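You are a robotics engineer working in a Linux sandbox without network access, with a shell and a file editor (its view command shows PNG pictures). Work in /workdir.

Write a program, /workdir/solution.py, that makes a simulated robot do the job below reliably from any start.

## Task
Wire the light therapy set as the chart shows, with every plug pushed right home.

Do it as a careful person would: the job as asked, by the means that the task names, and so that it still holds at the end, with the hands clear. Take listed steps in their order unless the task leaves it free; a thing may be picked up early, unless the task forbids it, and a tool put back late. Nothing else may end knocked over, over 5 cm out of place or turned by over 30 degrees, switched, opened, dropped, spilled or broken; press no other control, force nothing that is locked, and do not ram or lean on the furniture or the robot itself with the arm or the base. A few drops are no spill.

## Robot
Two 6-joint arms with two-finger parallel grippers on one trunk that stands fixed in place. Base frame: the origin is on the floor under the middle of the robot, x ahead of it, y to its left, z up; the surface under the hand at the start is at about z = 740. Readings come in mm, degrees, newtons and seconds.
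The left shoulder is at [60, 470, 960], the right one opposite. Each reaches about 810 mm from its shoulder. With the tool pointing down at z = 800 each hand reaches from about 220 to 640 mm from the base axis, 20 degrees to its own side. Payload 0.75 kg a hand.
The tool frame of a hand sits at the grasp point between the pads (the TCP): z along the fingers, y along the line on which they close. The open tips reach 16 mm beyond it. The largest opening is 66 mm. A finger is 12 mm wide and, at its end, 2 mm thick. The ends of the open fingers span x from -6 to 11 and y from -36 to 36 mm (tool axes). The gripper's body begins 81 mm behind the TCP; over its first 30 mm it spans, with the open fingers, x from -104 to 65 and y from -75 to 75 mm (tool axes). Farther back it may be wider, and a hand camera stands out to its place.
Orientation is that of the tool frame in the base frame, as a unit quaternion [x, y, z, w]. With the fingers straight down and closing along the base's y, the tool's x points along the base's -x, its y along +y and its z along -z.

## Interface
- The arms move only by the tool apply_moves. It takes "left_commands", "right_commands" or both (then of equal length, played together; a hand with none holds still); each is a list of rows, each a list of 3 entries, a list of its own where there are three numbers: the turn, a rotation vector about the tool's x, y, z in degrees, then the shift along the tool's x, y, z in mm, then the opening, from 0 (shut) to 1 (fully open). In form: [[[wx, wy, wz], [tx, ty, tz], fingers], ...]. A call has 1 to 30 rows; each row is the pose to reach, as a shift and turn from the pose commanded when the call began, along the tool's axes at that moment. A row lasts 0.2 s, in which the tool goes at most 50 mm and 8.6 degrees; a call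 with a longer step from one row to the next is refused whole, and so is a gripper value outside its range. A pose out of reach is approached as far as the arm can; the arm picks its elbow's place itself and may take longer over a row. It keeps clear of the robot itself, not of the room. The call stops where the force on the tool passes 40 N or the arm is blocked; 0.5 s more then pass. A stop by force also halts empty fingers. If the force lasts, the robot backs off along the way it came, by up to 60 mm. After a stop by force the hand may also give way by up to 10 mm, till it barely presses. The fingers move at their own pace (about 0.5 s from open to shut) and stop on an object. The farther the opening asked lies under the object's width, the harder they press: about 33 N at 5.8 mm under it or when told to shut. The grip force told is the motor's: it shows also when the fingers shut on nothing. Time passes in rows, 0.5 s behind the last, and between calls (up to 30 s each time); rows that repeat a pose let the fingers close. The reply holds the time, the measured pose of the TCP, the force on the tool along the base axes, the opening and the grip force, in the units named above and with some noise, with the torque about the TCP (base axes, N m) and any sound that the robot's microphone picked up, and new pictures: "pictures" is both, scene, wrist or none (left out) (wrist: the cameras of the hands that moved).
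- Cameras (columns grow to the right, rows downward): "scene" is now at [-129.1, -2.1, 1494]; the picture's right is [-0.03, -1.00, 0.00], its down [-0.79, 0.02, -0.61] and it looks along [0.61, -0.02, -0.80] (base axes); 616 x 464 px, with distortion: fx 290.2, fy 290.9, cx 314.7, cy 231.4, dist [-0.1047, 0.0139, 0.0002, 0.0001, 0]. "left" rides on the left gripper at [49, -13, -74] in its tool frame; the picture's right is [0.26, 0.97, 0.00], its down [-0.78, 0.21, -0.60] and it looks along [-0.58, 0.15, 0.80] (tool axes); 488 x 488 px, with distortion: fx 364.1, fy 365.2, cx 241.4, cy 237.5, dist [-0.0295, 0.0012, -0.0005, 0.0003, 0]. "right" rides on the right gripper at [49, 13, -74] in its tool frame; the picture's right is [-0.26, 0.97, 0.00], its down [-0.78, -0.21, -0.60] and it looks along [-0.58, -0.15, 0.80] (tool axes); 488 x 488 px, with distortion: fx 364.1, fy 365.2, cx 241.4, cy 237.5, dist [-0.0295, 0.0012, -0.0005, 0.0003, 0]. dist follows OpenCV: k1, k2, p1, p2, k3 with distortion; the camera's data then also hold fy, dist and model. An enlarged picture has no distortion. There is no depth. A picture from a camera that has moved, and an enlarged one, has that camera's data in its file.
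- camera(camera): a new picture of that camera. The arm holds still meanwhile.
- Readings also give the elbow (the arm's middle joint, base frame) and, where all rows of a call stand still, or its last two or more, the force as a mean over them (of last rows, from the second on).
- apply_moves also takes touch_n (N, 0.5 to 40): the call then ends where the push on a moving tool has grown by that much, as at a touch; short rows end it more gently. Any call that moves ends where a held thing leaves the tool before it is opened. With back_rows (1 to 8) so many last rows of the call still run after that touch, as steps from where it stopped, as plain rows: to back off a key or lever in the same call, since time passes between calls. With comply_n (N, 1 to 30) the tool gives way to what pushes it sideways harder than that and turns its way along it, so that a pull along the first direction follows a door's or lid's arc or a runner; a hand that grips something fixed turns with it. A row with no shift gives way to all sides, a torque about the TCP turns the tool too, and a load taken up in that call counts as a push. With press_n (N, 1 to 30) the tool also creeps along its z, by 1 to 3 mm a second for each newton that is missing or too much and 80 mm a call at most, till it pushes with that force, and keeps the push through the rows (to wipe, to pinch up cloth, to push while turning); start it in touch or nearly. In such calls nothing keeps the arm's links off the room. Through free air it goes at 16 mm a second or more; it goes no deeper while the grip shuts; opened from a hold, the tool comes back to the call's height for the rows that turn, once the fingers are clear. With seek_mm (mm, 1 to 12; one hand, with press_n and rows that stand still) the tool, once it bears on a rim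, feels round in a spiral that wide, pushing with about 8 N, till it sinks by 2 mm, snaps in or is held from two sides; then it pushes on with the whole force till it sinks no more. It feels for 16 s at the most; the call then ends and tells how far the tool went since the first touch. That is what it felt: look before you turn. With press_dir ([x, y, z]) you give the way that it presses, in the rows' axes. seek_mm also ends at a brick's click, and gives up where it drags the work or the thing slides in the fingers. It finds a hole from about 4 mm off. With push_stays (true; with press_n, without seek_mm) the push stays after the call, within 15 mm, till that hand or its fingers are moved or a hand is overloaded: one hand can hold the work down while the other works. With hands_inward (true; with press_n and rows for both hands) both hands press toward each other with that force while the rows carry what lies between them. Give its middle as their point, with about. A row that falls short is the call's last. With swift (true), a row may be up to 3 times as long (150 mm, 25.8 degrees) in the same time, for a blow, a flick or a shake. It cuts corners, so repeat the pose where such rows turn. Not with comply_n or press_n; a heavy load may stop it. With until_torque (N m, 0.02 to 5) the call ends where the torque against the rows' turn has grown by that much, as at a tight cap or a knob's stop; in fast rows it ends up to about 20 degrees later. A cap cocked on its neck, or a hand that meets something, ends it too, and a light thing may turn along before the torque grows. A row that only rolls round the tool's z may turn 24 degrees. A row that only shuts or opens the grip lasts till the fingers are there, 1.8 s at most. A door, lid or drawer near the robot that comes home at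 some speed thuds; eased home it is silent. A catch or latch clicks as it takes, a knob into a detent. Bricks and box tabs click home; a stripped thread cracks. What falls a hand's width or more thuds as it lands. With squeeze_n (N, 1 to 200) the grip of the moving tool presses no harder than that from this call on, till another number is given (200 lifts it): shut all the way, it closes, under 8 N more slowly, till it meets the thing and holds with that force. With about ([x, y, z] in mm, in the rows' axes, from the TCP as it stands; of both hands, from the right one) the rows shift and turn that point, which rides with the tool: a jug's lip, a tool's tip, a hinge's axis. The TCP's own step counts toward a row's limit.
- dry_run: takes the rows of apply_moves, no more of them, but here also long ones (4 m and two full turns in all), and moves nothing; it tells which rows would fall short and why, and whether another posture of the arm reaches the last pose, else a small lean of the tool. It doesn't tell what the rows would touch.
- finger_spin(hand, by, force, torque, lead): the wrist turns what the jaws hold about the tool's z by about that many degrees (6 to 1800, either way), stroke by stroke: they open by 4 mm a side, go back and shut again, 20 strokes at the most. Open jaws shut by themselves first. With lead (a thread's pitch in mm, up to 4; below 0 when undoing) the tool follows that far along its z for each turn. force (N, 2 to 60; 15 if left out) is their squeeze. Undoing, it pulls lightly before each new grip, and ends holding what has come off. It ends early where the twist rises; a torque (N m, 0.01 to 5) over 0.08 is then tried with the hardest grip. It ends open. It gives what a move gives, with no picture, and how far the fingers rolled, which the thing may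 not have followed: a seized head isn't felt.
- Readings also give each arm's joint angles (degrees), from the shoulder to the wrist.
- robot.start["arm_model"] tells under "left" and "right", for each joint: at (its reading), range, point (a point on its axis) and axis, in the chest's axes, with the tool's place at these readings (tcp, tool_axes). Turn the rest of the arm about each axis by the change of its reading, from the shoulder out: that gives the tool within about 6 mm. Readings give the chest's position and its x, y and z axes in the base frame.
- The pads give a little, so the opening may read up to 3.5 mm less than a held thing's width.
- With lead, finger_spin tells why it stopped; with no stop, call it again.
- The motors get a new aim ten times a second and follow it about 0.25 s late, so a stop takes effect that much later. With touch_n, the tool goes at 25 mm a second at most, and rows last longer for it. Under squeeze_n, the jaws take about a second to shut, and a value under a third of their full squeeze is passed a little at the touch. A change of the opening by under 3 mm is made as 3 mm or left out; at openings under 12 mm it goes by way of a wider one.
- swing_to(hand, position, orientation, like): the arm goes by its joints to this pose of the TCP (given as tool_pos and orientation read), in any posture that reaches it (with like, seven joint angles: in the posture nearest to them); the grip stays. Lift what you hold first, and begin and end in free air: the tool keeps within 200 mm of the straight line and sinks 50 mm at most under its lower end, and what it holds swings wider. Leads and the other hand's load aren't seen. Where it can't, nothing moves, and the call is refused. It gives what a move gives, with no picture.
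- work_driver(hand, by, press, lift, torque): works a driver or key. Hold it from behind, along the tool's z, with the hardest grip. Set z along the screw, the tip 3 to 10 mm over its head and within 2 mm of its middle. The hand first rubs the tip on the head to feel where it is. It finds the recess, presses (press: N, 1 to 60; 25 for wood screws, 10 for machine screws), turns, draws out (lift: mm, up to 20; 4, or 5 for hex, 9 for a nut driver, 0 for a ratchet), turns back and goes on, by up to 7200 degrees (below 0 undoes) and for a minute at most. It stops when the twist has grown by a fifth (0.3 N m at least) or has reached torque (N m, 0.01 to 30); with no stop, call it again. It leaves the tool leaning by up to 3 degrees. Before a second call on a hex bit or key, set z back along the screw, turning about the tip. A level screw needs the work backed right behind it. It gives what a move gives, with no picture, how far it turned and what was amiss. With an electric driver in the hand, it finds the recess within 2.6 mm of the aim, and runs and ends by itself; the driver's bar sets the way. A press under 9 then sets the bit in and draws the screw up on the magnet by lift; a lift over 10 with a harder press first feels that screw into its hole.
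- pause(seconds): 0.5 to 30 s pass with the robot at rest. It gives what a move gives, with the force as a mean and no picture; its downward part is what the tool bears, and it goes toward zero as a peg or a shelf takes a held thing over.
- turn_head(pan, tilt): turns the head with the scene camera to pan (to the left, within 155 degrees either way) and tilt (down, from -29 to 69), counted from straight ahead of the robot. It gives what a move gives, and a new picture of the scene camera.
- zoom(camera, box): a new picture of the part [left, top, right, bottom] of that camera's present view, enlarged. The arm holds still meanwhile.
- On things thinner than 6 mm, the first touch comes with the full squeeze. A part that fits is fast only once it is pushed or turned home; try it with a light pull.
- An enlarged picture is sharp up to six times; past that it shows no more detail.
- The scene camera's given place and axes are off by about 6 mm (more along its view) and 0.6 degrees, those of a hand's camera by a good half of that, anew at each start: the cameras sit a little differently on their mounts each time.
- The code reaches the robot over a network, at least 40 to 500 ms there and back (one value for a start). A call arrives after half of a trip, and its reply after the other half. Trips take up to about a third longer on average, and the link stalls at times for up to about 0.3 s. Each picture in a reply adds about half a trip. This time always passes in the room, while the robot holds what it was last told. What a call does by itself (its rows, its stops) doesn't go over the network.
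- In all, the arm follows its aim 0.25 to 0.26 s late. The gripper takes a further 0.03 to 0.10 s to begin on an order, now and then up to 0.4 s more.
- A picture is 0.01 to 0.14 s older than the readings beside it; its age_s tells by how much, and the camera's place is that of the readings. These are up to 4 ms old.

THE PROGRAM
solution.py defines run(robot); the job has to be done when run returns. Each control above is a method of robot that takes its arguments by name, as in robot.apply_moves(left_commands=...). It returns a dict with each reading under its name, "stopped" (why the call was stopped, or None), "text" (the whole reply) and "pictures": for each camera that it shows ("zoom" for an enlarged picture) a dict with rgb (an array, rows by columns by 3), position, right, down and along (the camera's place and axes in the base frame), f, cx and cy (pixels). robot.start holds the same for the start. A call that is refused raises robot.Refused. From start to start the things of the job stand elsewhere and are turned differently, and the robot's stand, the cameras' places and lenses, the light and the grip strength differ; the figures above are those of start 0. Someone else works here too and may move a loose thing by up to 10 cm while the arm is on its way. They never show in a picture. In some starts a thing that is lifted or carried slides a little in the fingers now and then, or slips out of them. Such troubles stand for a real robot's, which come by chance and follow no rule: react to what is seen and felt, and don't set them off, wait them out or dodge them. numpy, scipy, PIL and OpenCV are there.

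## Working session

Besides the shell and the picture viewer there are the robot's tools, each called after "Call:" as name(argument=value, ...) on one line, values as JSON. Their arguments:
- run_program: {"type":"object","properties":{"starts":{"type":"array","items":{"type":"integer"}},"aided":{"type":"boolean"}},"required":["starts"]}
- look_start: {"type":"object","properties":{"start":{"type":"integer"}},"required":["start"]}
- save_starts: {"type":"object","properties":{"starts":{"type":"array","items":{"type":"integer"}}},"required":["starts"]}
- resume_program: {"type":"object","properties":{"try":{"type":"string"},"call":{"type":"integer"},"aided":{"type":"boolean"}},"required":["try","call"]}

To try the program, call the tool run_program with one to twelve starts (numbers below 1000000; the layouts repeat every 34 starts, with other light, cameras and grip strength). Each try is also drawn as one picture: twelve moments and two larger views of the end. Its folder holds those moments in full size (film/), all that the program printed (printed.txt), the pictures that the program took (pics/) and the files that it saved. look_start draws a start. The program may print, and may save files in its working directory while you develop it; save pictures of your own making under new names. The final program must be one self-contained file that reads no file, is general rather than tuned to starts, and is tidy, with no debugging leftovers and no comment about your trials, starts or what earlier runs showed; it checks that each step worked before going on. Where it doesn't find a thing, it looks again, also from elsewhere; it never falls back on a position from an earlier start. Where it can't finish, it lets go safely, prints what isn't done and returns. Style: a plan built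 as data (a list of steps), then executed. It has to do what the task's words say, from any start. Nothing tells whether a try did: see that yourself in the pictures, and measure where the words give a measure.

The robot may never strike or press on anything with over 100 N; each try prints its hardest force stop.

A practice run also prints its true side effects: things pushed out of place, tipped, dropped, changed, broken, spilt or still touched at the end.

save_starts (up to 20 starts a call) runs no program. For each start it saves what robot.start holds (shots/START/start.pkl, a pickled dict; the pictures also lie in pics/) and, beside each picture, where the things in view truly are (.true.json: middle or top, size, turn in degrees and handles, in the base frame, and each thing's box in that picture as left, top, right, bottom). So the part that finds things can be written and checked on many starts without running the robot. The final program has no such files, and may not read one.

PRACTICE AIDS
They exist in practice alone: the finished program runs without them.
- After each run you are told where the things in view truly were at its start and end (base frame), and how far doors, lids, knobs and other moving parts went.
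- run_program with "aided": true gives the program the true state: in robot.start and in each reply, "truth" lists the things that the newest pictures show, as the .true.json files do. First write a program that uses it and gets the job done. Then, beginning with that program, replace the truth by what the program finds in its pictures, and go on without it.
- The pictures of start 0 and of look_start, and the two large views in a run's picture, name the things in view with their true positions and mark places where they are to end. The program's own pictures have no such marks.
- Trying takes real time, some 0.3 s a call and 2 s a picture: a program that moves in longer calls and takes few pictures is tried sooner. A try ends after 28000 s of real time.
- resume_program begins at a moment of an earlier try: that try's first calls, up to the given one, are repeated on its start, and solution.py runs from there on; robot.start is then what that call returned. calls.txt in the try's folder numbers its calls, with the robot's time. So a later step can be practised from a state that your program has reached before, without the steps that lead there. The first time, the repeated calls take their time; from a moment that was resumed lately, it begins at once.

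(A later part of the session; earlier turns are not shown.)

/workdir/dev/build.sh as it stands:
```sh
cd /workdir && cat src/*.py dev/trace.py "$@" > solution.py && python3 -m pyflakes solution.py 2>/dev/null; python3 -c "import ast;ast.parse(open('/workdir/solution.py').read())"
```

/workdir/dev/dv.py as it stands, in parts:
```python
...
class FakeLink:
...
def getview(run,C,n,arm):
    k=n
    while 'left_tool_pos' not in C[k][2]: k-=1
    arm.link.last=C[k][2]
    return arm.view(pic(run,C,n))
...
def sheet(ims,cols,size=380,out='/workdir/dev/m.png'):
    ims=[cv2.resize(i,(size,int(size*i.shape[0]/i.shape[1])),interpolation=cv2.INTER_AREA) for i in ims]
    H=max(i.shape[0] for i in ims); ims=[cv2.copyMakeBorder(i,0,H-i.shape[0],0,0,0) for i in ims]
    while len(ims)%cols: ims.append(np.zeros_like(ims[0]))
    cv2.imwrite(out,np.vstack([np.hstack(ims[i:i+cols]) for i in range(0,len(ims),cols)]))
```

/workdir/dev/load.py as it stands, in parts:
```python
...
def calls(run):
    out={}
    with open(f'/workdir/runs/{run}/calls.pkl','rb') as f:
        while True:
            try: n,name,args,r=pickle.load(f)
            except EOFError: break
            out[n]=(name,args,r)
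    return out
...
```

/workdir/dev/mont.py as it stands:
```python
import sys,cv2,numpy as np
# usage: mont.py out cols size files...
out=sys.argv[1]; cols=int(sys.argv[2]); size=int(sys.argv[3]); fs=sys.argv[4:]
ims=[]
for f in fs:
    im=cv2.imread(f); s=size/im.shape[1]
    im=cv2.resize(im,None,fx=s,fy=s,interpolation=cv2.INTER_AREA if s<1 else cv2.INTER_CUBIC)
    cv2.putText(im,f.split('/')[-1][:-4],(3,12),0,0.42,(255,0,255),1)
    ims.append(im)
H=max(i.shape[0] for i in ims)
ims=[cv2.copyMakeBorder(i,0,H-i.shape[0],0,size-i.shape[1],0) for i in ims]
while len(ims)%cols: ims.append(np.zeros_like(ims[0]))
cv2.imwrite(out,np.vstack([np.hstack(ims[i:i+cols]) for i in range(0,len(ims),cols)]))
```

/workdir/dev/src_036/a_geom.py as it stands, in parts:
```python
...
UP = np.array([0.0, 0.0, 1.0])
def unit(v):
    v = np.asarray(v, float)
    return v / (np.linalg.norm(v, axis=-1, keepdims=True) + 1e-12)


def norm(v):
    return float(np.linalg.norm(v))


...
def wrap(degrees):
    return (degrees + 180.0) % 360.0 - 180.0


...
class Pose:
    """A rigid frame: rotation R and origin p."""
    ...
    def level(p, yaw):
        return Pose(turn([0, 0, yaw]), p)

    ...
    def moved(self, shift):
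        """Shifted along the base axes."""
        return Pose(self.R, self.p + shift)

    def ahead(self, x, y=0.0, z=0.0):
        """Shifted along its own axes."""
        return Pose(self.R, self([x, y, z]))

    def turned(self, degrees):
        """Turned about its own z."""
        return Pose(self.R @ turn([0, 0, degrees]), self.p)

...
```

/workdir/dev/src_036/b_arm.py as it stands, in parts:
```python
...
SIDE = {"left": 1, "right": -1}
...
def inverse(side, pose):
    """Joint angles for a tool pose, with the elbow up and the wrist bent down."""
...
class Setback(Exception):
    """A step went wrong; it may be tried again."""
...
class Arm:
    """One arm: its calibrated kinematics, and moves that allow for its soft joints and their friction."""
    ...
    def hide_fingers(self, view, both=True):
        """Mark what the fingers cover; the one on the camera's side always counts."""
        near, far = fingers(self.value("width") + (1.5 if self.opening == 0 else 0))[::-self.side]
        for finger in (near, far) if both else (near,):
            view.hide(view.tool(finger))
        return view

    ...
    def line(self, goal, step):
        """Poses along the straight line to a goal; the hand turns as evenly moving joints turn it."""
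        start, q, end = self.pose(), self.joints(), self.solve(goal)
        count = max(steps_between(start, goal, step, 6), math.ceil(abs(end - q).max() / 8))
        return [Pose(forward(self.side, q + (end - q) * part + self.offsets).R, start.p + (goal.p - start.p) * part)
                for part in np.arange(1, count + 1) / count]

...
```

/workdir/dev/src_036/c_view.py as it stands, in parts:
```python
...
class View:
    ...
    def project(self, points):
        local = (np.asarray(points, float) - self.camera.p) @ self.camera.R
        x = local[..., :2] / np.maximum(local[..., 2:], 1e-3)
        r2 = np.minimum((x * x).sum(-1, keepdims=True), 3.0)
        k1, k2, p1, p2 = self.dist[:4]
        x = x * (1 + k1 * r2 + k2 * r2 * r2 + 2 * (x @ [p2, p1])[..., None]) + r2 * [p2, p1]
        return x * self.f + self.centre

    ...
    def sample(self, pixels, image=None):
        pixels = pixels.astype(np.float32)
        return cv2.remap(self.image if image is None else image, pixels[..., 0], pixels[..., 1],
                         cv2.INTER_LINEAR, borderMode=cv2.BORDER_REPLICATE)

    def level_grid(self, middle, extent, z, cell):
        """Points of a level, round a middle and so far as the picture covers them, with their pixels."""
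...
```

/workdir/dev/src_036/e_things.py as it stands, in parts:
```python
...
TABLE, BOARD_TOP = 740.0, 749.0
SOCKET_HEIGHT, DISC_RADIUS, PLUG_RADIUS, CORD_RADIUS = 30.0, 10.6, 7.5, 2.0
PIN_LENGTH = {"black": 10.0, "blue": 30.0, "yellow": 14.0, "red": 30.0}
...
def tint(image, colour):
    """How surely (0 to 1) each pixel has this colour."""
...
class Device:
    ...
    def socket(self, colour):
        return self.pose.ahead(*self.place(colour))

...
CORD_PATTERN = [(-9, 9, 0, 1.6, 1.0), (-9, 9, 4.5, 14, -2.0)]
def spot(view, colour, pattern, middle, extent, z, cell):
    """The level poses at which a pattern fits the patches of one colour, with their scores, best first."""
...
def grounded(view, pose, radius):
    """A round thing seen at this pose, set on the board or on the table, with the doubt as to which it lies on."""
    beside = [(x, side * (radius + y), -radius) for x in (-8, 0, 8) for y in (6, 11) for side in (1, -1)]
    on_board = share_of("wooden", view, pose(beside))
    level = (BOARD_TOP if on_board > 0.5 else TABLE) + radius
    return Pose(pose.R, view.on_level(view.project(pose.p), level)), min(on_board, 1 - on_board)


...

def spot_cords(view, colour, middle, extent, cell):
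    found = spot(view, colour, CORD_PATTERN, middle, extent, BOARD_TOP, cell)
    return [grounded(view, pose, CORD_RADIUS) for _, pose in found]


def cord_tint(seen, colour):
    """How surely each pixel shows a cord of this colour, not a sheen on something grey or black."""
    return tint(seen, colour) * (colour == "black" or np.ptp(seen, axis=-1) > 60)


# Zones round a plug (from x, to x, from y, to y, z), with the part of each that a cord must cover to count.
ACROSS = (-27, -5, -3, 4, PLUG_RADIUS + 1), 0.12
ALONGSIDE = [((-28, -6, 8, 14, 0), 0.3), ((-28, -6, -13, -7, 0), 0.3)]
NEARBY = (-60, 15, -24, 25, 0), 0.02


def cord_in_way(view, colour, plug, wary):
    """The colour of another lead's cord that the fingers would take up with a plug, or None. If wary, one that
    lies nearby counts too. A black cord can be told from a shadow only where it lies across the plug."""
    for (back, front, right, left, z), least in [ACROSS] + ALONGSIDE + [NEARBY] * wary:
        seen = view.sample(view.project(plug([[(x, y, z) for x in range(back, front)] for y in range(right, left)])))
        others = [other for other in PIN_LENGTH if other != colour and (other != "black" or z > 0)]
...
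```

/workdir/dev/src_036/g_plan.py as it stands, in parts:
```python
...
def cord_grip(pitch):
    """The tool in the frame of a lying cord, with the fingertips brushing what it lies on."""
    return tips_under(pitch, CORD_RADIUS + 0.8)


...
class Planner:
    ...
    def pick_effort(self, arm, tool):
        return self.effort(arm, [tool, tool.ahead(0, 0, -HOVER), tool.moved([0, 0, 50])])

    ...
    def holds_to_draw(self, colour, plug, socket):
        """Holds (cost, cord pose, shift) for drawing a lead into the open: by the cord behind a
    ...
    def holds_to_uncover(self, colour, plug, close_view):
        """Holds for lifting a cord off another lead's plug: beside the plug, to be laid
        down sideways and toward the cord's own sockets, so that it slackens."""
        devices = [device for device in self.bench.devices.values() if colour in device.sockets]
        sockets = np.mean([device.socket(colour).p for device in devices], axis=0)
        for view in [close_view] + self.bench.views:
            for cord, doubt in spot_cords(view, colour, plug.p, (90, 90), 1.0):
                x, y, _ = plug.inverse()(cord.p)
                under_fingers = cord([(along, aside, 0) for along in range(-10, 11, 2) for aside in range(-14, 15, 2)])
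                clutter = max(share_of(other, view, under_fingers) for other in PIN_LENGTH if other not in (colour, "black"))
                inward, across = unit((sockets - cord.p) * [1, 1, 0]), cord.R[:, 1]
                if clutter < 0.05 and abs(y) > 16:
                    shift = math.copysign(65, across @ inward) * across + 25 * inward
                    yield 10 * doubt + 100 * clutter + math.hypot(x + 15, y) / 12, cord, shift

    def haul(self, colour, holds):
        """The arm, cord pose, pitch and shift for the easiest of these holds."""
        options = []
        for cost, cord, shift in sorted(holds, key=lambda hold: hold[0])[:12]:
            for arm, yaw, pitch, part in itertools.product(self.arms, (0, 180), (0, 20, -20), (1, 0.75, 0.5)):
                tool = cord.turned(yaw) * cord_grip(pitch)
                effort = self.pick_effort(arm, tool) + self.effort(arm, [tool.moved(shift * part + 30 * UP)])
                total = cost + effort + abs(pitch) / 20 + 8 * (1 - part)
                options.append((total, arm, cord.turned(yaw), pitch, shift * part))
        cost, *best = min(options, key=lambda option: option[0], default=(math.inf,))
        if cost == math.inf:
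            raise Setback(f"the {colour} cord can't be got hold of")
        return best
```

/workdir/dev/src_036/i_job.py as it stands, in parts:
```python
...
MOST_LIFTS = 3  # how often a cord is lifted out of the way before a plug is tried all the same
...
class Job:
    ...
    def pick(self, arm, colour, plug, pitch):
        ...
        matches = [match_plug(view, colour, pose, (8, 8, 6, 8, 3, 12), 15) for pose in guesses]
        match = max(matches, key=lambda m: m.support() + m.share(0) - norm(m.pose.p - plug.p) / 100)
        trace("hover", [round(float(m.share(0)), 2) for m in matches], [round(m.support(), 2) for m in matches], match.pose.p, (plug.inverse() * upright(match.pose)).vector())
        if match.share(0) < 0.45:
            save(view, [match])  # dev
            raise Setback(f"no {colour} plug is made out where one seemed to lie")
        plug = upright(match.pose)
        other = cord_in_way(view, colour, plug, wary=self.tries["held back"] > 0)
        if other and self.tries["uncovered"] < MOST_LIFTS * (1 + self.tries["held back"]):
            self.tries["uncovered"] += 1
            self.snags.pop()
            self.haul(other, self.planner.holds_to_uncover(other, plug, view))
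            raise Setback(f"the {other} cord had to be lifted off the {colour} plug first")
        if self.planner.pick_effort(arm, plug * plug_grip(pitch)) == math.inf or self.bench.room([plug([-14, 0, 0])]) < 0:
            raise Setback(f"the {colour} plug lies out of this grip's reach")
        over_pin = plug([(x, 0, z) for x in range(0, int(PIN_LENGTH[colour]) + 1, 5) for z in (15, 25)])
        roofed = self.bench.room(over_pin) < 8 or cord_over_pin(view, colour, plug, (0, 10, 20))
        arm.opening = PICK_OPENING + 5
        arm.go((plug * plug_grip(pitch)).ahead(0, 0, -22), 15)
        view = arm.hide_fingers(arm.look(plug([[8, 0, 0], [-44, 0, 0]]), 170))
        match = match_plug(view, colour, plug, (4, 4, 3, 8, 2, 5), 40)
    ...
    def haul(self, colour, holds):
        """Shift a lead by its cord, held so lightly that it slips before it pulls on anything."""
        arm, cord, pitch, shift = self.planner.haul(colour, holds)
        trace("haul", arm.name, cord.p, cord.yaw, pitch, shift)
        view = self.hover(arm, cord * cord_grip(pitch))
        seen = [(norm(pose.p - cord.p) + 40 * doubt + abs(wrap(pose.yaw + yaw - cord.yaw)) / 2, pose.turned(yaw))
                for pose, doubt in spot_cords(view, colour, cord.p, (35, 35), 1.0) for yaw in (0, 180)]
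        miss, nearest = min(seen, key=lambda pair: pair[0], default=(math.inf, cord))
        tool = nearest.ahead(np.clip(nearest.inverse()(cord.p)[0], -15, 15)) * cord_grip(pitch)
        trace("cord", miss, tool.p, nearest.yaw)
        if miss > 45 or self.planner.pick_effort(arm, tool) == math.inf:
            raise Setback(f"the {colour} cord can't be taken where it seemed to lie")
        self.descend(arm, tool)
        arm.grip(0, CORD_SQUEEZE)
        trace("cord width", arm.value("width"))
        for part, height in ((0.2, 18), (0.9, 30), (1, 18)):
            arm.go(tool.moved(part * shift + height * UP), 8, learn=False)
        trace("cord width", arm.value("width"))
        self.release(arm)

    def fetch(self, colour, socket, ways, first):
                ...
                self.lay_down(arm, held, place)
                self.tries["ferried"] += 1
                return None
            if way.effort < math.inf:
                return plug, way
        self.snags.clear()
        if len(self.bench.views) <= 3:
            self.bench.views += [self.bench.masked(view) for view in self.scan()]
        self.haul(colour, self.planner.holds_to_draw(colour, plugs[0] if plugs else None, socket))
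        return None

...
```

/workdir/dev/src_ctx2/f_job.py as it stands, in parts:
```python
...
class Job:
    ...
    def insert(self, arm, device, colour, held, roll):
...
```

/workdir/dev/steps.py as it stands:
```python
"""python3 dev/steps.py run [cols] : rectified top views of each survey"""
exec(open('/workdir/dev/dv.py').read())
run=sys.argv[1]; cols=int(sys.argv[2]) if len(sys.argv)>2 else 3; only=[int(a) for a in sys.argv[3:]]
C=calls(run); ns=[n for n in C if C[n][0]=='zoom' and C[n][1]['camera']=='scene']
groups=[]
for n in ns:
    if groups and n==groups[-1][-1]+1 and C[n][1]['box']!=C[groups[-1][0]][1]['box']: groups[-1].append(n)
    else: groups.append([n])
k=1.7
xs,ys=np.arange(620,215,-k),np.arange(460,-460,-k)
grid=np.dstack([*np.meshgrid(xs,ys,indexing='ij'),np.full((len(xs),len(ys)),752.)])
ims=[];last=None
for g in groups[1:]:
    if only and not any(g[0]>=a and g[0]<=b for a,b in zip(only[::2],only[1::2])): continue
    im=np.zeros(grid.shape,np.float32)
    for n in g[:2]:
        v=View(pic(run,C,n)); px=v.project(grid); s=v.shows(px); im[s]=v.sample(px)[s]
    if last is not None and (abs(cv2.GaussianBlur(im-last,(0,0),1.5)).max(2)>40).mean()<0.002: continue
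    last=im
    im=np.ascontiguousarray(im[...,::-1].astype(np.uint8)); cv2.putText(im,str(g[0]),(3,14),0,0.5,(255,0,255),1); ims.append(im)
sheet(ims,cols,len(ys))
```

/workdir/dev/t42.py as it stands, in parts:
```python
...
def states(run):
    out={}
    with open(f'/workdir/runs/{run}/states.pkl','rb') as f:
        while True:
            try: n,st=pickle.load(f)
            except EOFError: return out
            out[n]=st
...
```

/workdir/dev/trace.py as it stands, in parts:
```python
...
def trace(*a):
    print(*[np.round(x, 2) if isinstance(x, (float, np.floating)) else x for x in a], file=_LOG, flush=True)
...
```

```bash
cd /workdir; python3 - <<'EOF'
import re
def sub(p,a,b):
    s=open(p).read(); assert s.count(a)==1,(p,a,s.count(a)); open(p,'w').write(s.replace(a,b))
sub('src/e_things.py','''def spot_cords(view, colour, middle, extent, cell):
    found = spot(view, colour, CORD_PATTERN, middle, extent, BOARD_TOP, cell)
    return [grounded(view, pose, CORD_RADIUS) for _, pose in found]


def cord_tint(seen, colour):
    """How surely each pixel shows a cord of this colour, not a sheen on something grey or black."""
    return tint(seen, colour) * (colour == "black" or np.ptp(seen, axis=-1) > 60)
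''','''def cord_tint(seen, colour):
    """How surely each pixel shows a cord of this colour, not a sheen on something grey or black."""
    return tint(seen, colour) * (colour == "black" or np.ptp(seen, axis=-1) > 60)


def spot_cords(view, colour, middle, extent, cell):
    """The stretches of a cord that can be taken without another lead's coming
    between the fingers, each with a doubt. Black may be a cord or a shadow."""
    for _, pose in spot(view, colour, CORD_PATTERN, middle, extent, BOARD_TOP, cell):
        cord, doubt = grounded(view, pose, CORD_RADIUS)
        seen = view.sample(view.project(cord([[(x, y, 0) for x in range(-16, 17)] for y in range(-16, 17)])))
        shares = {other: cord_tint(seen, other).mean() for other in PIN_LENGTH if other != colour}
        black = min(shares.pop("black", 0), 0.1)
        if max(shares.values()) < 0.03:
            yield cord, doubt + 10 * max(shares.values()) + 5 * black
''')
s=open('src/g_plan.py').read()
i=s.index('        devices = [device for device in self.bench.devices.values() if colour in device.sockets]')
s=s[:i]+'''        ends = [device.socket(colour)([-40, 0, 0]) for device in self.bench.devices.values() if colour in device.sockets]
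        for view in [close_view] + self.bench.views:
            for cord, doubt in spot_cords(view, colour, plug.p, (90, 90), 1.0):
                x, y, _ = plug.inverse()(cord.p)
                inward, across = unit((np.mean(ends, axis=0) - cord.p) * [1, 1, 0]), cord.R[:, 1]
                shift = math.copysign(65, across @ inward) * across + 25 * inward
                if abs(y) > 16 and all(norm(cord.p + shift - end) < norm(cord.p - end) + 15 for end in ends):
                    yield 10 * doubt + math.hypot(x + 15, y) / 12, cord, shift

    def best_hold(self, holds):
        """The arm, cord pose, pitch and shift for the easiest of these holds, or None."""
        options = []
        for cost, cord, shift in sorted(holds, key=lambda hold: hold[0])[:16]:
            for arm, yaw, pitch, part in itertools.product(self.arms, (0, 180), (0, 20, -20), (1, 0.75, 0.5)):
                tool = cord.turned(yaw) * cord_grip(pitch)
                effort = self.pick_effort(arm, tool) + self.effort(arm, [tool.moved(shift * part + 30 * UP)])
                total = cost + effort + abs(pitch) / 20 + 8 * (1 - part)
                options.append((total, arm, cord.turned(yaw), pitch, shift * part))
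        cost, *best = min(options, key=lambda option: option[0], default=(math.inf,))
        return best if cost < math.inf else None
'''
open('src/g_plan.py','w').write(s)
sub('src/i_job.py','''        if other and self.tries["uncovered"] < MOST_LIFTS * (1 + self.tries["held back"]):
            self.tries["uncovered"] += 1
            self.snags.pop()
            self.haul(other, self.planner.holds_to_uncover(other, plug, view))
''','''        hold = other and self.planner.best_hold(self.planner.holds_to_uncover(other, plug, view))
        if hold and self.tries["uncovered"] < MOST_LIFTS * (1 + self.tries["held back"]):
            self.tries["uncovered"] += 1
            self.snags.pop()
            self.haul(other, *hold)
''')
sub('src/i_job.py','''    def haul(self, colour, holds):
        """Shift a lead by its cord, held so lightly that it slips before it pulls on anything."""
        arm, cord, pitch, shift = self.planner.haul(colour, holds)
''','''    def haul(self, colour, arm, cord, pitch, shift):
        """Shift a lead by a light hold on its cord."""
''')
sub('src/i_job.py','''        miss, nearest = min(seen, key=lambda pair: pair[0], default=(math.inf, cord))
        tool = nearest.ahead(np.clip(nearest.inverse()(cord.p)[0], -15, 15)) * cord_grip(pitch)
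        trace("cord", miss, tool.p, nearest.yaw)
        if miss > 45 or self.planner.pick_effort(arm, tool) == math.inf:
            raise Setback(f"the {colour} cord can't be taken where it seemed to lie")
''','''        tools = [pose * cord_grip(pitch) for miss, pose in sorted(seen, key=lambda pair: pair[0]) if miss < 75]
        tool = next((tool for tool in tools if self.planner.pick_effort(arm, tool) < math.inf), None)
        trace("cord", sorted(round(miss) for miss, _ in seen)[:4], tool and tool.p)
        if not tool:
            raise Setback(f"the {colour} cord can't be taken where it seemed to lie")
''')
sub('src/i_job.py','''        self.haul(colour, self.planner.holds_to_draw(colour, plugs[0] if plugs else None, socket))
''','''        hold = self.planner.best_hold(self.planner.holds_to_draw(colour, plugs[0] if plugs else None, socket))
        if not hold:
            raise Setback(f"the {colour} cord can't be got hold of")
        self.haul(colour, *hold)
''')
EOF
sh dev/build.sh; cat dev/t78.py; cat dev/load.py; grep -c "^haul" runs/0{26,28,31,32,36,35,25}*/trace.txt | grep -v ":0"
```

```text
"""foreign cords round the plug at each hover, and what followed"""
import sys,glob; sys.path.insert(0,'/workdir/dev')
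from t42 import *
out=[]
for run in sorted(os.path.basename(r) for p in sys.argv[1:] for r in glob.glob(f'/workdir/runs/{p}*')):
    C=calls(run); S=states(run); st=S[max(S)]; link=FakeLink(int(run.split('start')[1])%34); A={n:Arm(link,n) for n in SIDE}
    for a,s in zip(A.values(),st['arms']): a.offsets,a.mount=s['offsets'],s['mount']
    L=open(f'runs/{run}/trace.txt').read().split('\n'); n=0
    for i,l in enumerate(L):
        if l.startswith('STEP'): arg=re.findall(r"'([\w ]+)'",l)
        m=re.match(r'\s+leads (\d+) (\w+)',l)
        if m: n,arm=int(m[1]),A[m[2]]
        if l.startswith(('way','ferry')): yaw=float(re.search(r'\] (\S+)',l)[1])
        if l.startswith('hover'):
            b=re.findall(r'\[([^\]]*)\]',l); p=np.array(b[2].split(),float); d=np.array(b[3].split(),float)
            plug=Pose.level(p,yaw)*Pose(turn(d[3:])); v=getview(run,C,n+1,arm)
            rest=list(itertools.takewhile(lambda x:not x.startswith('STEP'),L[i+1:]))
            what=next((x[8:] for x in rest if x.startswith('SETBACK')),'ok')
            dev=max([norm(np.array(re.findall(r'\[([^\]]*)\]',x)[1].split(),float)[:2]) for x in rest if x.startswith('carry')],default=0)
            def sh(xs,ys,z):
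                seen=v.sample(v.project(plug([[(x,y,z) for x in xs] for y in ys])))
                return max((round(float(cord_tint(seen,o).mean()),2),o) for o in PIN_LENGTH if o not in (arg[1],'black'))
            f=[sh(range(-27,-5),(-3,0,3),8.5),sh(range(-46,-24),(-2,0,2),7),max(sh(range(-28,-6),s*np.arange(8,14),0) for s in (1,-1))]
            out.append((run,n+1,arg[1],f,round(dev),what,plug.R,plug.p,v.camera.R,v.camera.p))
            if max(f)[0]>.04 or 'holds' in what: print(run[:3],run[9:],n+1,arg[1],[x[0] for x in f],max(f)[1],round(dev),what[:34],flush=True)
print(len(out)); pickle.dump(out,open('dev/hovers.pkl','wb'))
import pickle,sys,os
def lib(*extra):
    ns={'trace':lambda *a:None,'record':lambda *a:None,'__name__':'lib'}
    import glob
    src=''.join(open(f).read() for f in sorted(glob.glob('/workdir/src/*.py')))
    exec(compile(src,'lib','exec'),ns)
    for e in extra: exec(open(e).read(),ns)
    ns['np'].set_printoptions(suppress=True,linewidth=220,precision=2)
    return ns
def calls(run):
    out={}
    with open(f'/workdir/runs/{run}/calls.pkl','rb') as f:
        while True:
            try: n,name,args,r=pickle.load(f)
            except EOFError: break
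            out[n]=(name,args,r)
    return out
def pic(run,C,n,k=None):
    import cv2
    k=k or list(C[n][2]['pictures'])[0]
    p=dict(C[n][2]['pictures'][k]); p['rgb']=cv2.imread(f'/workdir/runs/{run}/v{n:04d}_{k}.jpg')[...,::-1].copy(); return p
runs/026_start37/trace.txt:1
runs/026_start38/trace.txt:2
runs/028_start100/trace.txt:2
runs/028_start40/trace.txt:1
runs/028_start85/trace.txt:1
runs/031_start52/trace.txt:1
runs/031_start67/trace.txt:3
runs/032_start150/trace.txt:1
runs/032_start167/trace.txt:1
runs/032_start169/trace.txt:2
runs/036_start252/trace.txt:2
runs/036_start258/trace.txt:1
runs/036_start260/trace.txt:12
runs/036_start269/trace.txt:1
runs/035_start225/trace.txt:1
runs/025_start59/trace.txt:1
```

```bash
cd /workdir; cat > dev/t79.py <<'EOF'
"""replay close views of hauls with the present spot_cords"""
import sys,glob; sys.path.insert(0,'/workdir/dev')
from t42 import *
ims=[]
for run in sorted(os.path.basename(r) for p in sys.argv[1:] for r in glob.glob(f'/workdir/runs/{p}*')):
    L=open(f'runs/{run}/trace.txt').read().split('\n')
    if not any(l.startswith('haul') for l in L): continue
    C=calls(run); S=states(run); st=S[max(S)]; link=FakeLink(int(run.split('start')[1])%34); A={n:Arm(link,n) for n in SIDE}
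    for a,s in zip(A.values(),st['arms']): a.offsets,a.mount=s['offsets'],s['mount']
    last=None
    for i,l in enumerate(L):
        if l.startswith('STEP'): arg=re.findall(r"'([\w ]+)'",l); hovered=False
        if l.startswith('hover'): hovered=True
        if l.startswith('haul'):
            m=re.match(r'haul (\w+) \[([^\]]*)\] (\S+) (\S+) \[([^\]]*)\]',l); arm=A[m[1]]; cord=Pose.level(np.array(m[2].split(),float),float(m[3]))
            if last is not None and norm(last-cord.p)<3: continue
            last=cord.p
            rest=list(itertools.takewhile(lambda x:not x.startswith('STEP'),L[i+1:]))
            n=next(int(re.match(r'\s+leads (\d+)',x)[1]) for x in reversed(list(itertools.takewhile(lambda x:not x.startswith('cord'),rest))) if re.match(r'\s+leads',x))
            what=next((x for x in rest if x.startswith('SETBACK')),'')
            c=re.search(r'the (\w+) cord',what); colour=c[1] if c else arg[1]
            v=arm.hide_fingers(getview(run,C,n+1,arm))
            seen=sorted([(norm(pose.p - cord.p) + 40 * doubt + abs(wrap(pose.yaw + yaw - cord.yaw)) / 2, pose.turned(yaw),doubt) for pose, doubt in spot_cords(v, colour, cord.p, (35, 35), 1.0) for yaw in (0, 180)],key=lambda x:x[0])
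            print(run,n,colour,[(round(a),round(float(d),2)) for a,_,d in seen[:3]])
            pts,px=v.level_grid(cord.p,(50,50),cord.p[2],0.5); im=np.ascontiguousarray(v.sample(px)[::-1,::-1,::-1].astype(np.uint8))
            P=lambda p:tuple(np.round(((cord.p+50-p)*2)[[1,0]]).astype(int))
            for k,(a,pose,d) in enumerate(seen):
                if a<75: cv2.line(im,P(pose([0,-11,0])),P(pose([0,11,0])),(0,255,0) if k==0 else (255,255,255),2 if k==0 else 1)
            cv2.drawMarker(im,P(cord.p),(255,0,255),0,10); cv2.putText(im,f'{run[9:]} {n}',(2,12),0,.45,(255,0,255),1); ims.append(im)
sheet(ims,8,180)
EOF
python3 dev/t79.py 026 028 031 032 036 2>&1 | tail -40
```

```text
026_start37 314 yellow [(4, 0.0), (15, 0.0), (24, 0.0)]
026_start38 432 blue [(30, 0.32), (56, 0.25), (77, 0.26)]
026_start38 457 blue [(16, 0.12), (24, 0.05), (43, 0.06)]
028_start100 457 blue [(63, 1.05), (78, 0.65), (118, 0.65)]
028_start100 573 red [(14, 0.24), (30, 0.29), (71, 0.7)]
028_start40 369 blue [(26, 0.1), (45, 0.32), (116, 0.1)]
028_start85 567 blue [(50, 0.27), (68, 0.39), (90, 0.27)]
031_start52 397 yellow [(6, 0.01), (10, 0.0), (29, 0.0)]
031_start67 80 blue [(80, 0.5), (120, 0.5)]
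032_start150 410 yellow [(7, 0.0), (8, 0.01), (22, 0.0)]
032_start167 412 yellow [(2, 0.0), (12, 0.0), (26, 0.2)]
032_start169 539 blue [(28, 0.2), (28, 0.52), (73, 0.75)]
032_start169 562 blue [(41, 0.38), (131, 0.38)]
036_start252 571 red [(30, 0.46), (69, 0.7), (88, 0.69)]
036_start252 612 red []
036_start258 572 blue [(40, 0.43), (47, 0.09), (53, 0.1)]
036_start260 482 blue [(26, 0.17), (27, 0.24), (46, 0.19)]
036_start260 505 blue [(19, 0.15), (50, 0.27), (59, 0.27)]
036_start260 528 blue [(54, 0.13), (76, 0.38), (116, 0.38)]
036_start260 539 blue [(23, 0.3), (38, 0.28), (49, 0.65)]
036_start260 562 blue [(50, 0.18), (81, 0.5), (85, 0.44)]
036_start260 587 blue [(37, 0.66), (44, 0.5), (62, 0.5)]
036_start260 692 red [(37, 0.29), (88, 0.51), (107, 0.29)]
036_start260 723 red [(45, 0.3), (64, 0.5), (84, 0.56)]
036_start260 810 red [(58, 0.4), (118, 0.4)]
036_start260 834 yellow []
036_start269 425 yellow [(10, 0.07), (11, 0.09), (24, 0.06)]
```

View /workdir/dev/m.png

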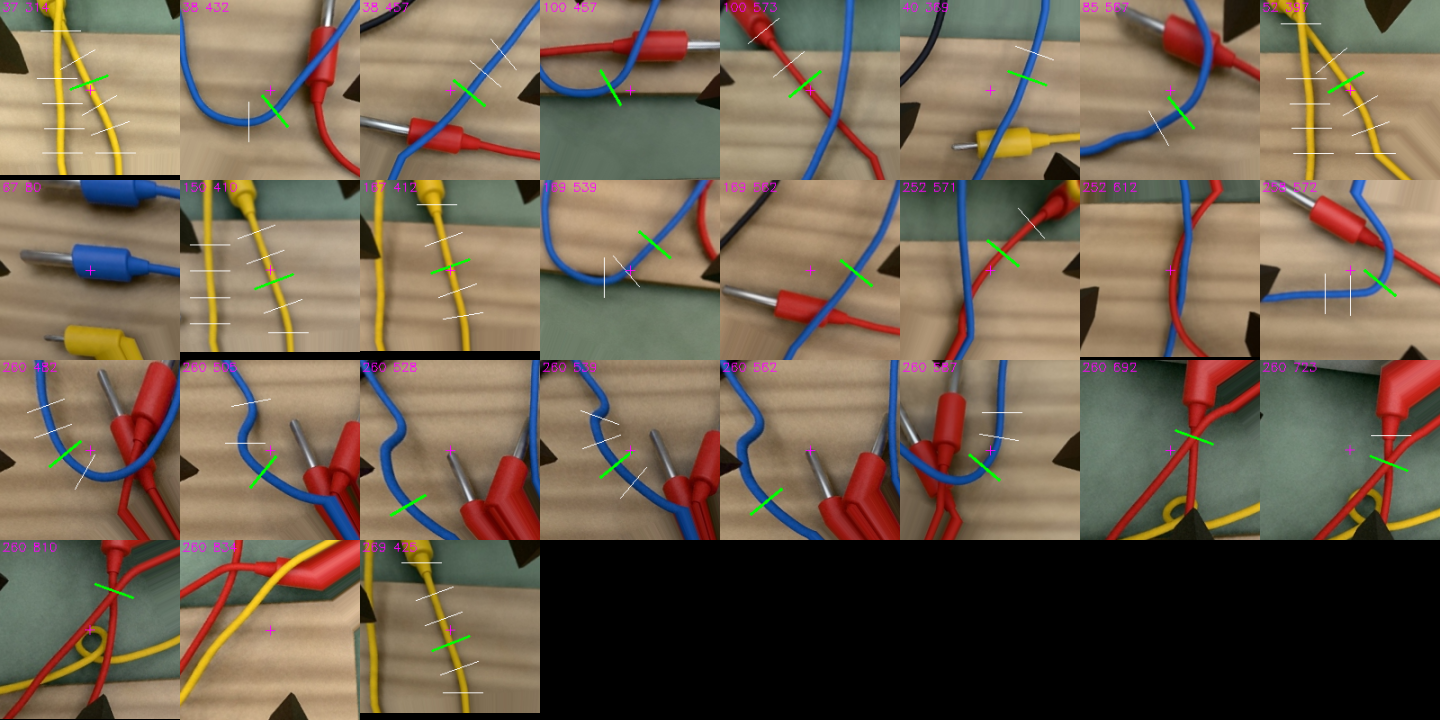

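```bash
cd /workdir; python3 dev/resume.py 036_start260 665 '[s for s in plan if s.action is Job.connect and s.arguments[:2]==("controller","red")]+plan[-1:]'
```

```text
(no output)
```

Call:
resume_program(try="036_start260", call=665)

```text
start 260: the program ran to its end; ended at 1558 s after 184 calls; force stops 0; side effects: none; picture: runs/037_start260/film.png
truly, at the start (base frame, mm): red lead middle [306.0, 182.0, 752.0]; red plug middle [293.0, 38.0, 756.0], turned -53.0 degrees; red plug middle [335.0, 40.0, 756.0], turned -3.0 degrees; yellow lead middle [327.0, -205.0, 752.0]; yellow plug middle [299.0, -70.0, 756.0], turned -172.0 degrees; yellow plug middle [341.0, -68.0, 756.0], turned -163.0 degrees; black lead middle [390.0, 187.0, 752.0]; black plug middle [376.0, 52.0, 756.0], turned -27.0 degrees; black plug middle [418.0, 55.0, 756.0], turned -89.0 degrees; blue lead middle [411.0, -200.0, 752.0]; blue plug middle [383.0, -58.0, 756.0], turned -2.0 degrees; blue plug middle [424.0, -55.0, 756.0], turned -170.0 degrees; lead board middle [359.0, -9.0, 744.0], turned -87.0 degrees; blue light panel middle [572.0, 175.0, 813.0], turned -59.0 degrees; red light panel middle [593.0, -265.0, 813.0], turned -97.0 degrees
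truly, at the end (base frame, mm): red lead middle [404.0, -210.0, 767.0]; red plug middle [547.0, -259.0, 770.0], turned -97.0 degrees; red plug middle [526.0, -128.0, 770.0], turned -90.0 degrees; yellow lead middle [444.0, -244.0, 758.0]; yellow plug middle [518.0, -76.0, 770.0], turned -93.0 degrees; yellow plug middle [539.0, -399.0, 770.0], turned -84.0 degrees; black lead middle [411.0, 170.0, 756.0]; black plug middle [516.0, 28.0, 770.0], turned -87.0 degrees; black plug middle [532.0, 308.0, 770.0], turned -87.0 degrees; blue lead middle [399.0, 43.0, 768.0]; blue plug middle [532.0, 152.0, 770.0], turned 121.0 degrees; blue plug middle [526.0, -24.0, 770.0], turned -90.0 degrees; session timer middle [594.0, -393.0, 782.0], turned -84.0 degrees; red light panel middle [593.0, -265.0, 813.0], turned -97.0 degrees; power pack middle [596.0, 310.0, 771.0], turned -89.0 degrees
Not done: find the devices (not begun); calibrate the arms (not begun); black plug home in the power pack (not begun); black plug home in the controller (not begun); blue plug home in the blue panel (not begun); blue plug home in the controller (not begun); yellow plug home in the controller (not begun); yellow plug home in the timer (not begun); red plug home in the red panel (not begun)
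```

```bash
cd /workdir; d=$(ls -d runs/037*); grep -E "STEP|SETBACK|^haul|^ferry|RESULT|survey timer|survey red|^way|^cord" $d/trace.txt | cut -c1-150; python3 dev/steps.py $(basename $d) 3
```

```text
STEP connect ('controller', 'red', 'near') 0 1212.5
survey red panel 1 (array([ 546.71, -262.47,  740.  ]), -7.2, np.float64(0.75))
survey timer 1 (array([ 547.6, -401.3,  740. ]), 6.5, np.float64(0.76))
way inf right 20 0 [ 531.65 -271.15  747.5 ] 87.6 least 0.75
haul right [ 501.32 -244.26  742.  ] 140.0 -20 [-111.65  -19.95    0.  ]
cord [44, 83, 104, 123] None
SETBACK the red cord can't be taken where it seemed to lie
STEP connect ('controller', 'red', 'near') 29 1263.5
survey red panel 1 (array([ 546.72, -262.48,  740.  ]), -7.2, np.float64(0.75))
survey timer 1 (array([ 547.63, -401.33,  740.  ]), 6.6, np.float64(0.75))
way inf right 20 0 [ 531.14 -271.46  747.5 ] 88.44 least 0.75
haul right [ 501.32 -244.26  742.  ] 140.0 -20 [-111.14  -19.98    0.  ]
cord [30, 56, 92, 106] [ 485.46 -257.71  756.29]
cord width 3.1
cord width 3.1
STEP connect ('controller', 'red', 'near') 68 1337.6
survey red panel 1 (array([ 546.74, -262.68,  740.  ]), -7.0, np.float64(0.79))
survey timer 1 (array([ 547.57, -401.17,  740.  ]), 6.4, np.float64(0.77))
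way 0.75 right 20 0 [ 465.98 -304.88  756.5 ] -49.45 least 0.75
SETBACK the red plug has moved
STEP connect ('controller', 'red', 'near') 80 1357.6
survey red panel 1 (array([ 546.74, -262.66,  740.  ]), -7.0, np.float64(0.79))
survey timer 1 (array([ 547.57, -401.17,  740.  ]), 6.4, np.float64(0.77))
way 0.75 right 20 0 [ 466.14 -306.    756.5 ] -51.39 least 0.75
SETBACK the red plug has moved
STEP connect ('controller', 'red', 'near') 91 1374.2
survey red panel 1 (array([ 546.74, -262.65,  740.  ]), -7.0, np.float64(0.79))
survey timer 1 (array([ 547.58, -401.15,  740.  ]), 6.4, np.float64(0.77))
haul right [ 432.64 -269.26  751.  ] 160.0 0 [-44.97  84.41   0.  ]
cord [11, 26, 31, 60] [ 422.27 -267.68  764.2 ]
cord width 12.5
cord width 3.3
STEP connect ('controller', 'red', 'near') 132 1447.5
survey red panel 1 (array([ 546.74, -262.55,  740.  ]), -7.1, np.float64(0.79))
survey timer 1 (array([ 547.58, -401.2 ,  740.  ]), 6.4, np.float64(0.76))
way 0.75 right 20 0 [ 484.88 -167.11  747.5 ] -20.09 least 0.75
RESULT controller red True -0.19 []
STEP withdraw () 181 1553.6
```

```bash
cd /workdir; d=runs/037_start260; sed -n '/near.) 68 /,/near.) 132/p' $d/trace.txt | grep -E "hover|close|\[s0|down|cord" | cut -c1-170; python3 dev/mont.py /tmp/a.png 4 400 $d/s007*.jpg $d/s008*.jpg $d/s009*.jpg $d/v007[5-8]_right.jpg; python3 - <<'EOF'
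import cv2,numpy as np
a=cv2.imread('/workdir/dev/m.png'); b=cv2.imread('/tmp/a.png')
W=max(a.shape[1],b.shape[1]); cv2.imwrite('/tmp/m.png',np.vstack([cv2.copyMakeBorder(i,0,0,0,W-i.shape[1],0) for i in (a,b)]))
EOF
```

```text
hover [0.55, 0.37, 0.3, 0.55] [0.48, 0.35, 0.22, 0.48] [ 462.65 -301.29  757.46] [-4.89 -0.19  0.96  0.06 -0.44 14.21]
close 0.26 [ 463.75 -302.6   755.62] [ 1.64 -0.44 -1.86  0.    1.02 -1.37]
  [s0080]
hover [0.55, 0.38, 0.07, 0.54] [0.46, 0.37, 0.12, 0.47] [ 462.16 -301.    757.98] [-6.39  0.    1.48 -0.01  0.05 16.02]
close 0.26 [ 462.72 -301.41  756.95] [ 0.7  -0.   -1.03  0.01  1.48 -1.08]
  [s0091]
cord [11, 26, 31, 60] [ 422.27 -267.68  764.2 ]
down -9.58 [0.7  0.98 4.12] [-0.2, 0.0, 7.4]
down -4.12 [0.92 1.11 4.03] [-7.9, -3.6, 7.3]
down -4.03 [1.08 1.07 3.71] [0.6, 0.3, 9.5]
cord width 12.5
cord width 3.3[ WARN:0@0.006] global loadsave.cpp:275 findDecoder imread_('runs/037_start260/s007*.jpg'): can't open/read file: check file path/integrity
Traceback (most recent call last):
  File "/workdir/dev/mont.py", line 6, in <module>
    im=cv2.imread(f); s=size/im.shape[1]
                             ^^^^^^^^
AttributeError: 'NoneType' object has no attribute 'shape'
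[ WARN:0@0.013] global loadsave.cpp:275 findDecoder imread_('/tmp/a.png'): can't open/read file: check file path/integrity
Traceback (most recent call last):
  File "<stdin>", line 3, in <module>
AttributeError: 'NoneType' object has no attribute 'shape'
```

View /tmp/m.png

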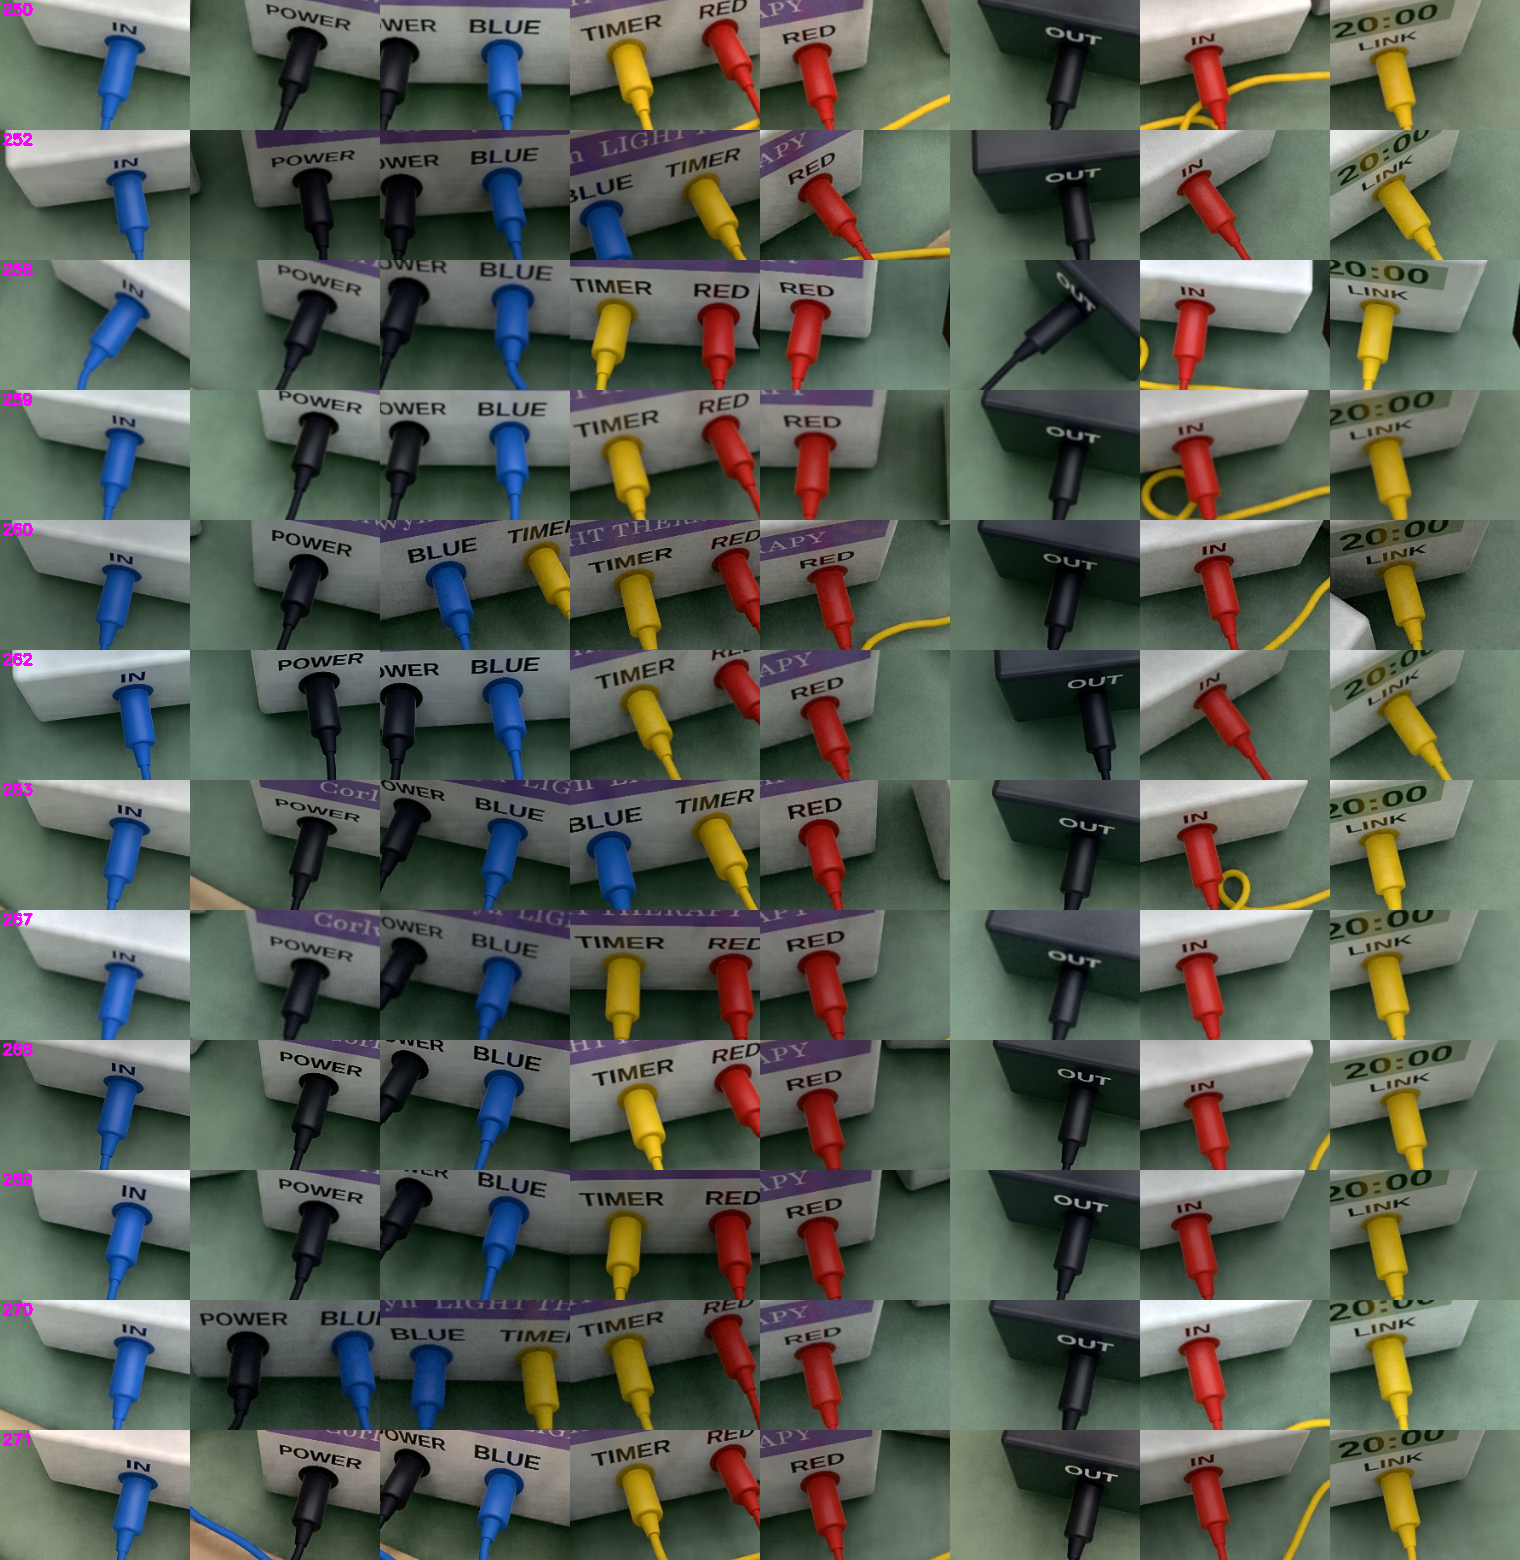

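```bash
cd /workdir; rm -f /tmp/m.png; d=runs/037_start260; python3 dev/mont.py /tmp/a.png 3 360 $(ls $d/v007[5-8]_right.jpg | tail -1) $d/s0080.jpg $(ls $d/v01[01]*_right.jpg $d/v012[0-2]_right.jpg 2>/dev/null | tail -1) && python3 - <<'EOF'
import cv2,numpy as np
a=cv2.imread('/workdir/dev/m.png')[:,:1090]; b=cv2.imread('/tmp/a.png')
W=max(a.shape[1],b.shape[1]); cv2.imwrite('/tmp/m.png',np.vstack([cv2.copyMakeBorder(i,0,0,0,W-i.shape[1],0) for i in (a,b)])); print('ok')
EOF
```

```text
ok
```

View /tmp/m.png

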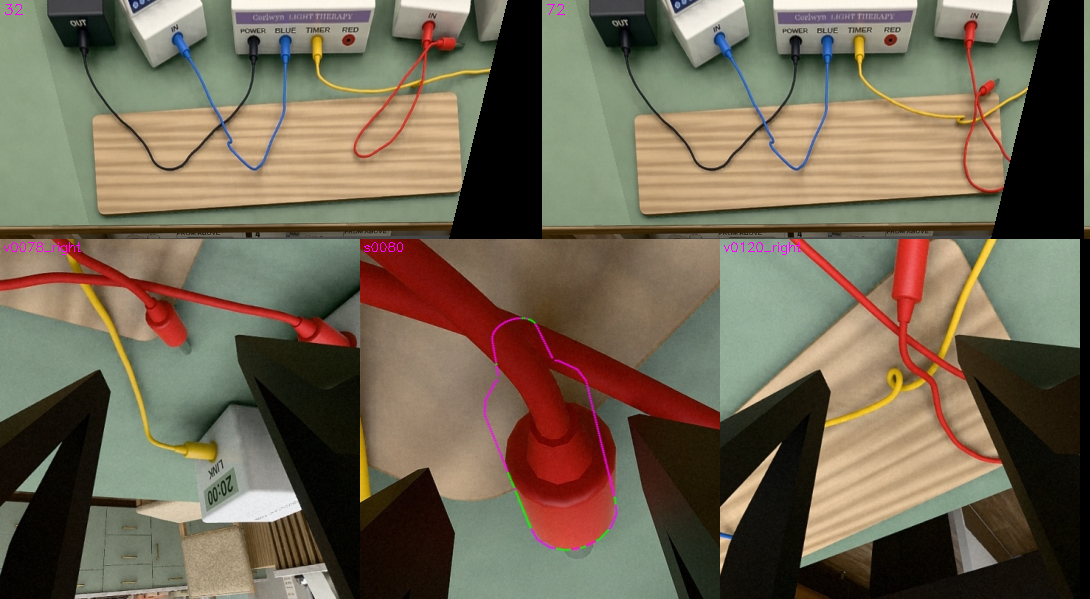

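```bash
cd /workdir; sh dev/build.sh; cat > dev/moved.py <<'EOF'
"""largest change of each device between the first and last survey after calibration (dev runs)"""
import sys,glob,re,numpy as np
for d in sorted(glob.glob(f'/workdir/runs/{sys.argv[1]}*')):
    t=open(d+'/trace.txt').read(); t=t[t.index('STEP connect'):]; out=[]
    for name in ('controller','blue panel','red panel','timer','power pack'):
        P=[(np.array(a.split(','),float),float(b)) for a,b in re.findall(rf'survey {name} \d \(array\(\[([^\]]*)\]\), (\S+),',t)]
        out.append(f"{name[:5]} {np.linalg.norm(P[-1][0]-P[0][0]):.0f}mm {P[-1][1]-P[0][1]:.0f}d")
    print(d[-3:],' | '.join(out))
EOF
python3 dev/moved.py 036; python3 dev/moved.py 032
```

```text
250 contr 0mm 0d | blue  0mm 0d | red p 0mm 0d | timer 3mm -1d | power 0mm 0d
252 contr 0mm 0d | blue  1mm -0d | red p 0mm 0d | timer 1mm 0d | power 0mm 0d
258 contr 4mm 2d | blue  0mm 0d | red p 0mm 0d | timer 0mm -0d | power 0mm -0d
259 contr 0mm 0d | blue  0mm -0d | red p 0mm 0d | timer 0mm 0d | power 0mm -0d
260 contr 0mm 0d | blue  0mm 0d | red p 1mm -0d | timer 51mm -57d | power 0mm 0d
262 contr 0mm 0d | blue  1mm -0d | red p 2mm 1d | timer 2mm -1d | power 0mm 0d
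263 contr 0mm 0d | blue  1mm 1d | red p 0mm 0d | timer 0mm 0d | power 0mm 0d
267 contr 0mm 0d | blue  0mm -0d | red p 0mm 0d | timer 0mm 0d | power 0mm -0d
268 contr 0mm 0d | blue  0mm 0d | red p 1mm 1d | timer 1mm -0d | power 0mm 0d
269 contr 0mm 0d | blue  0mm 0d | red p 0mm 0d | timer 0mm -0d | power 0mm 0d
270 contr 0mm 0d | blue  0mm 0d | red p 0mm 0d | timer 0mm 0d | power 0mm 0d
271 contr 0mm 0d | blue  0mm -0d | red p 0mm 0d | timer 0mm -0d | power 0mm 0d
148 contr 0mm 0d | blue  0mm -0d | red p 0mm 0d | timer 2mm -1d | power 0mm -0d
149 contr 0mm 0d | blue  0mm -0d | red p 1mm 0d | timer 0mm -0d | power 0mm 0d
150 contr 0mm 0d | blue  0mm 0d | red p 0mm 0d | timer 0mm 0d | power 0mm 0d
156 contr 11mm 4d | blue  1mm 1d | red p 0mm 0d | timer 1mm -0d | power 0mm 0d
158 contr 0mm 0d | blue  0mm 0d | red p 1mm 0d | timer 0mm 0d | power 0mm 0d
160 contr 0mm 0d | blue  0mm 0d | red p 0mm 0d | timer 0mm -0d | power 0mm 0d
161 contr 0mm -0d | blue  2mm 0d | red p 0mm 0d | timer 0mm 0d | power 2mm 1d
165 contr 0mm -0d | blue  1mm -0d | red p 0mm 0d | timer 0mm 0d | power 0mm 0d
166 contr 0mm 0d | blue  0mm 0d | red p 0mm 0d | timer 0mm -0d | power 0mm 0d
167 contr 0mm 0d | blue  0mm -0d | red p 0mm 0d | timer 0mm 0d | power 0mm 0d
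168 contr 0mm 0d | blue  0mm 0d | red p 0mm 0d | timer 0mm 0d | power 0mm 0d
169 contr 0mm 0d | blue  1mm -1d | red p 0mm 0d | timer 0mm -0d | power 1mm -0d
```

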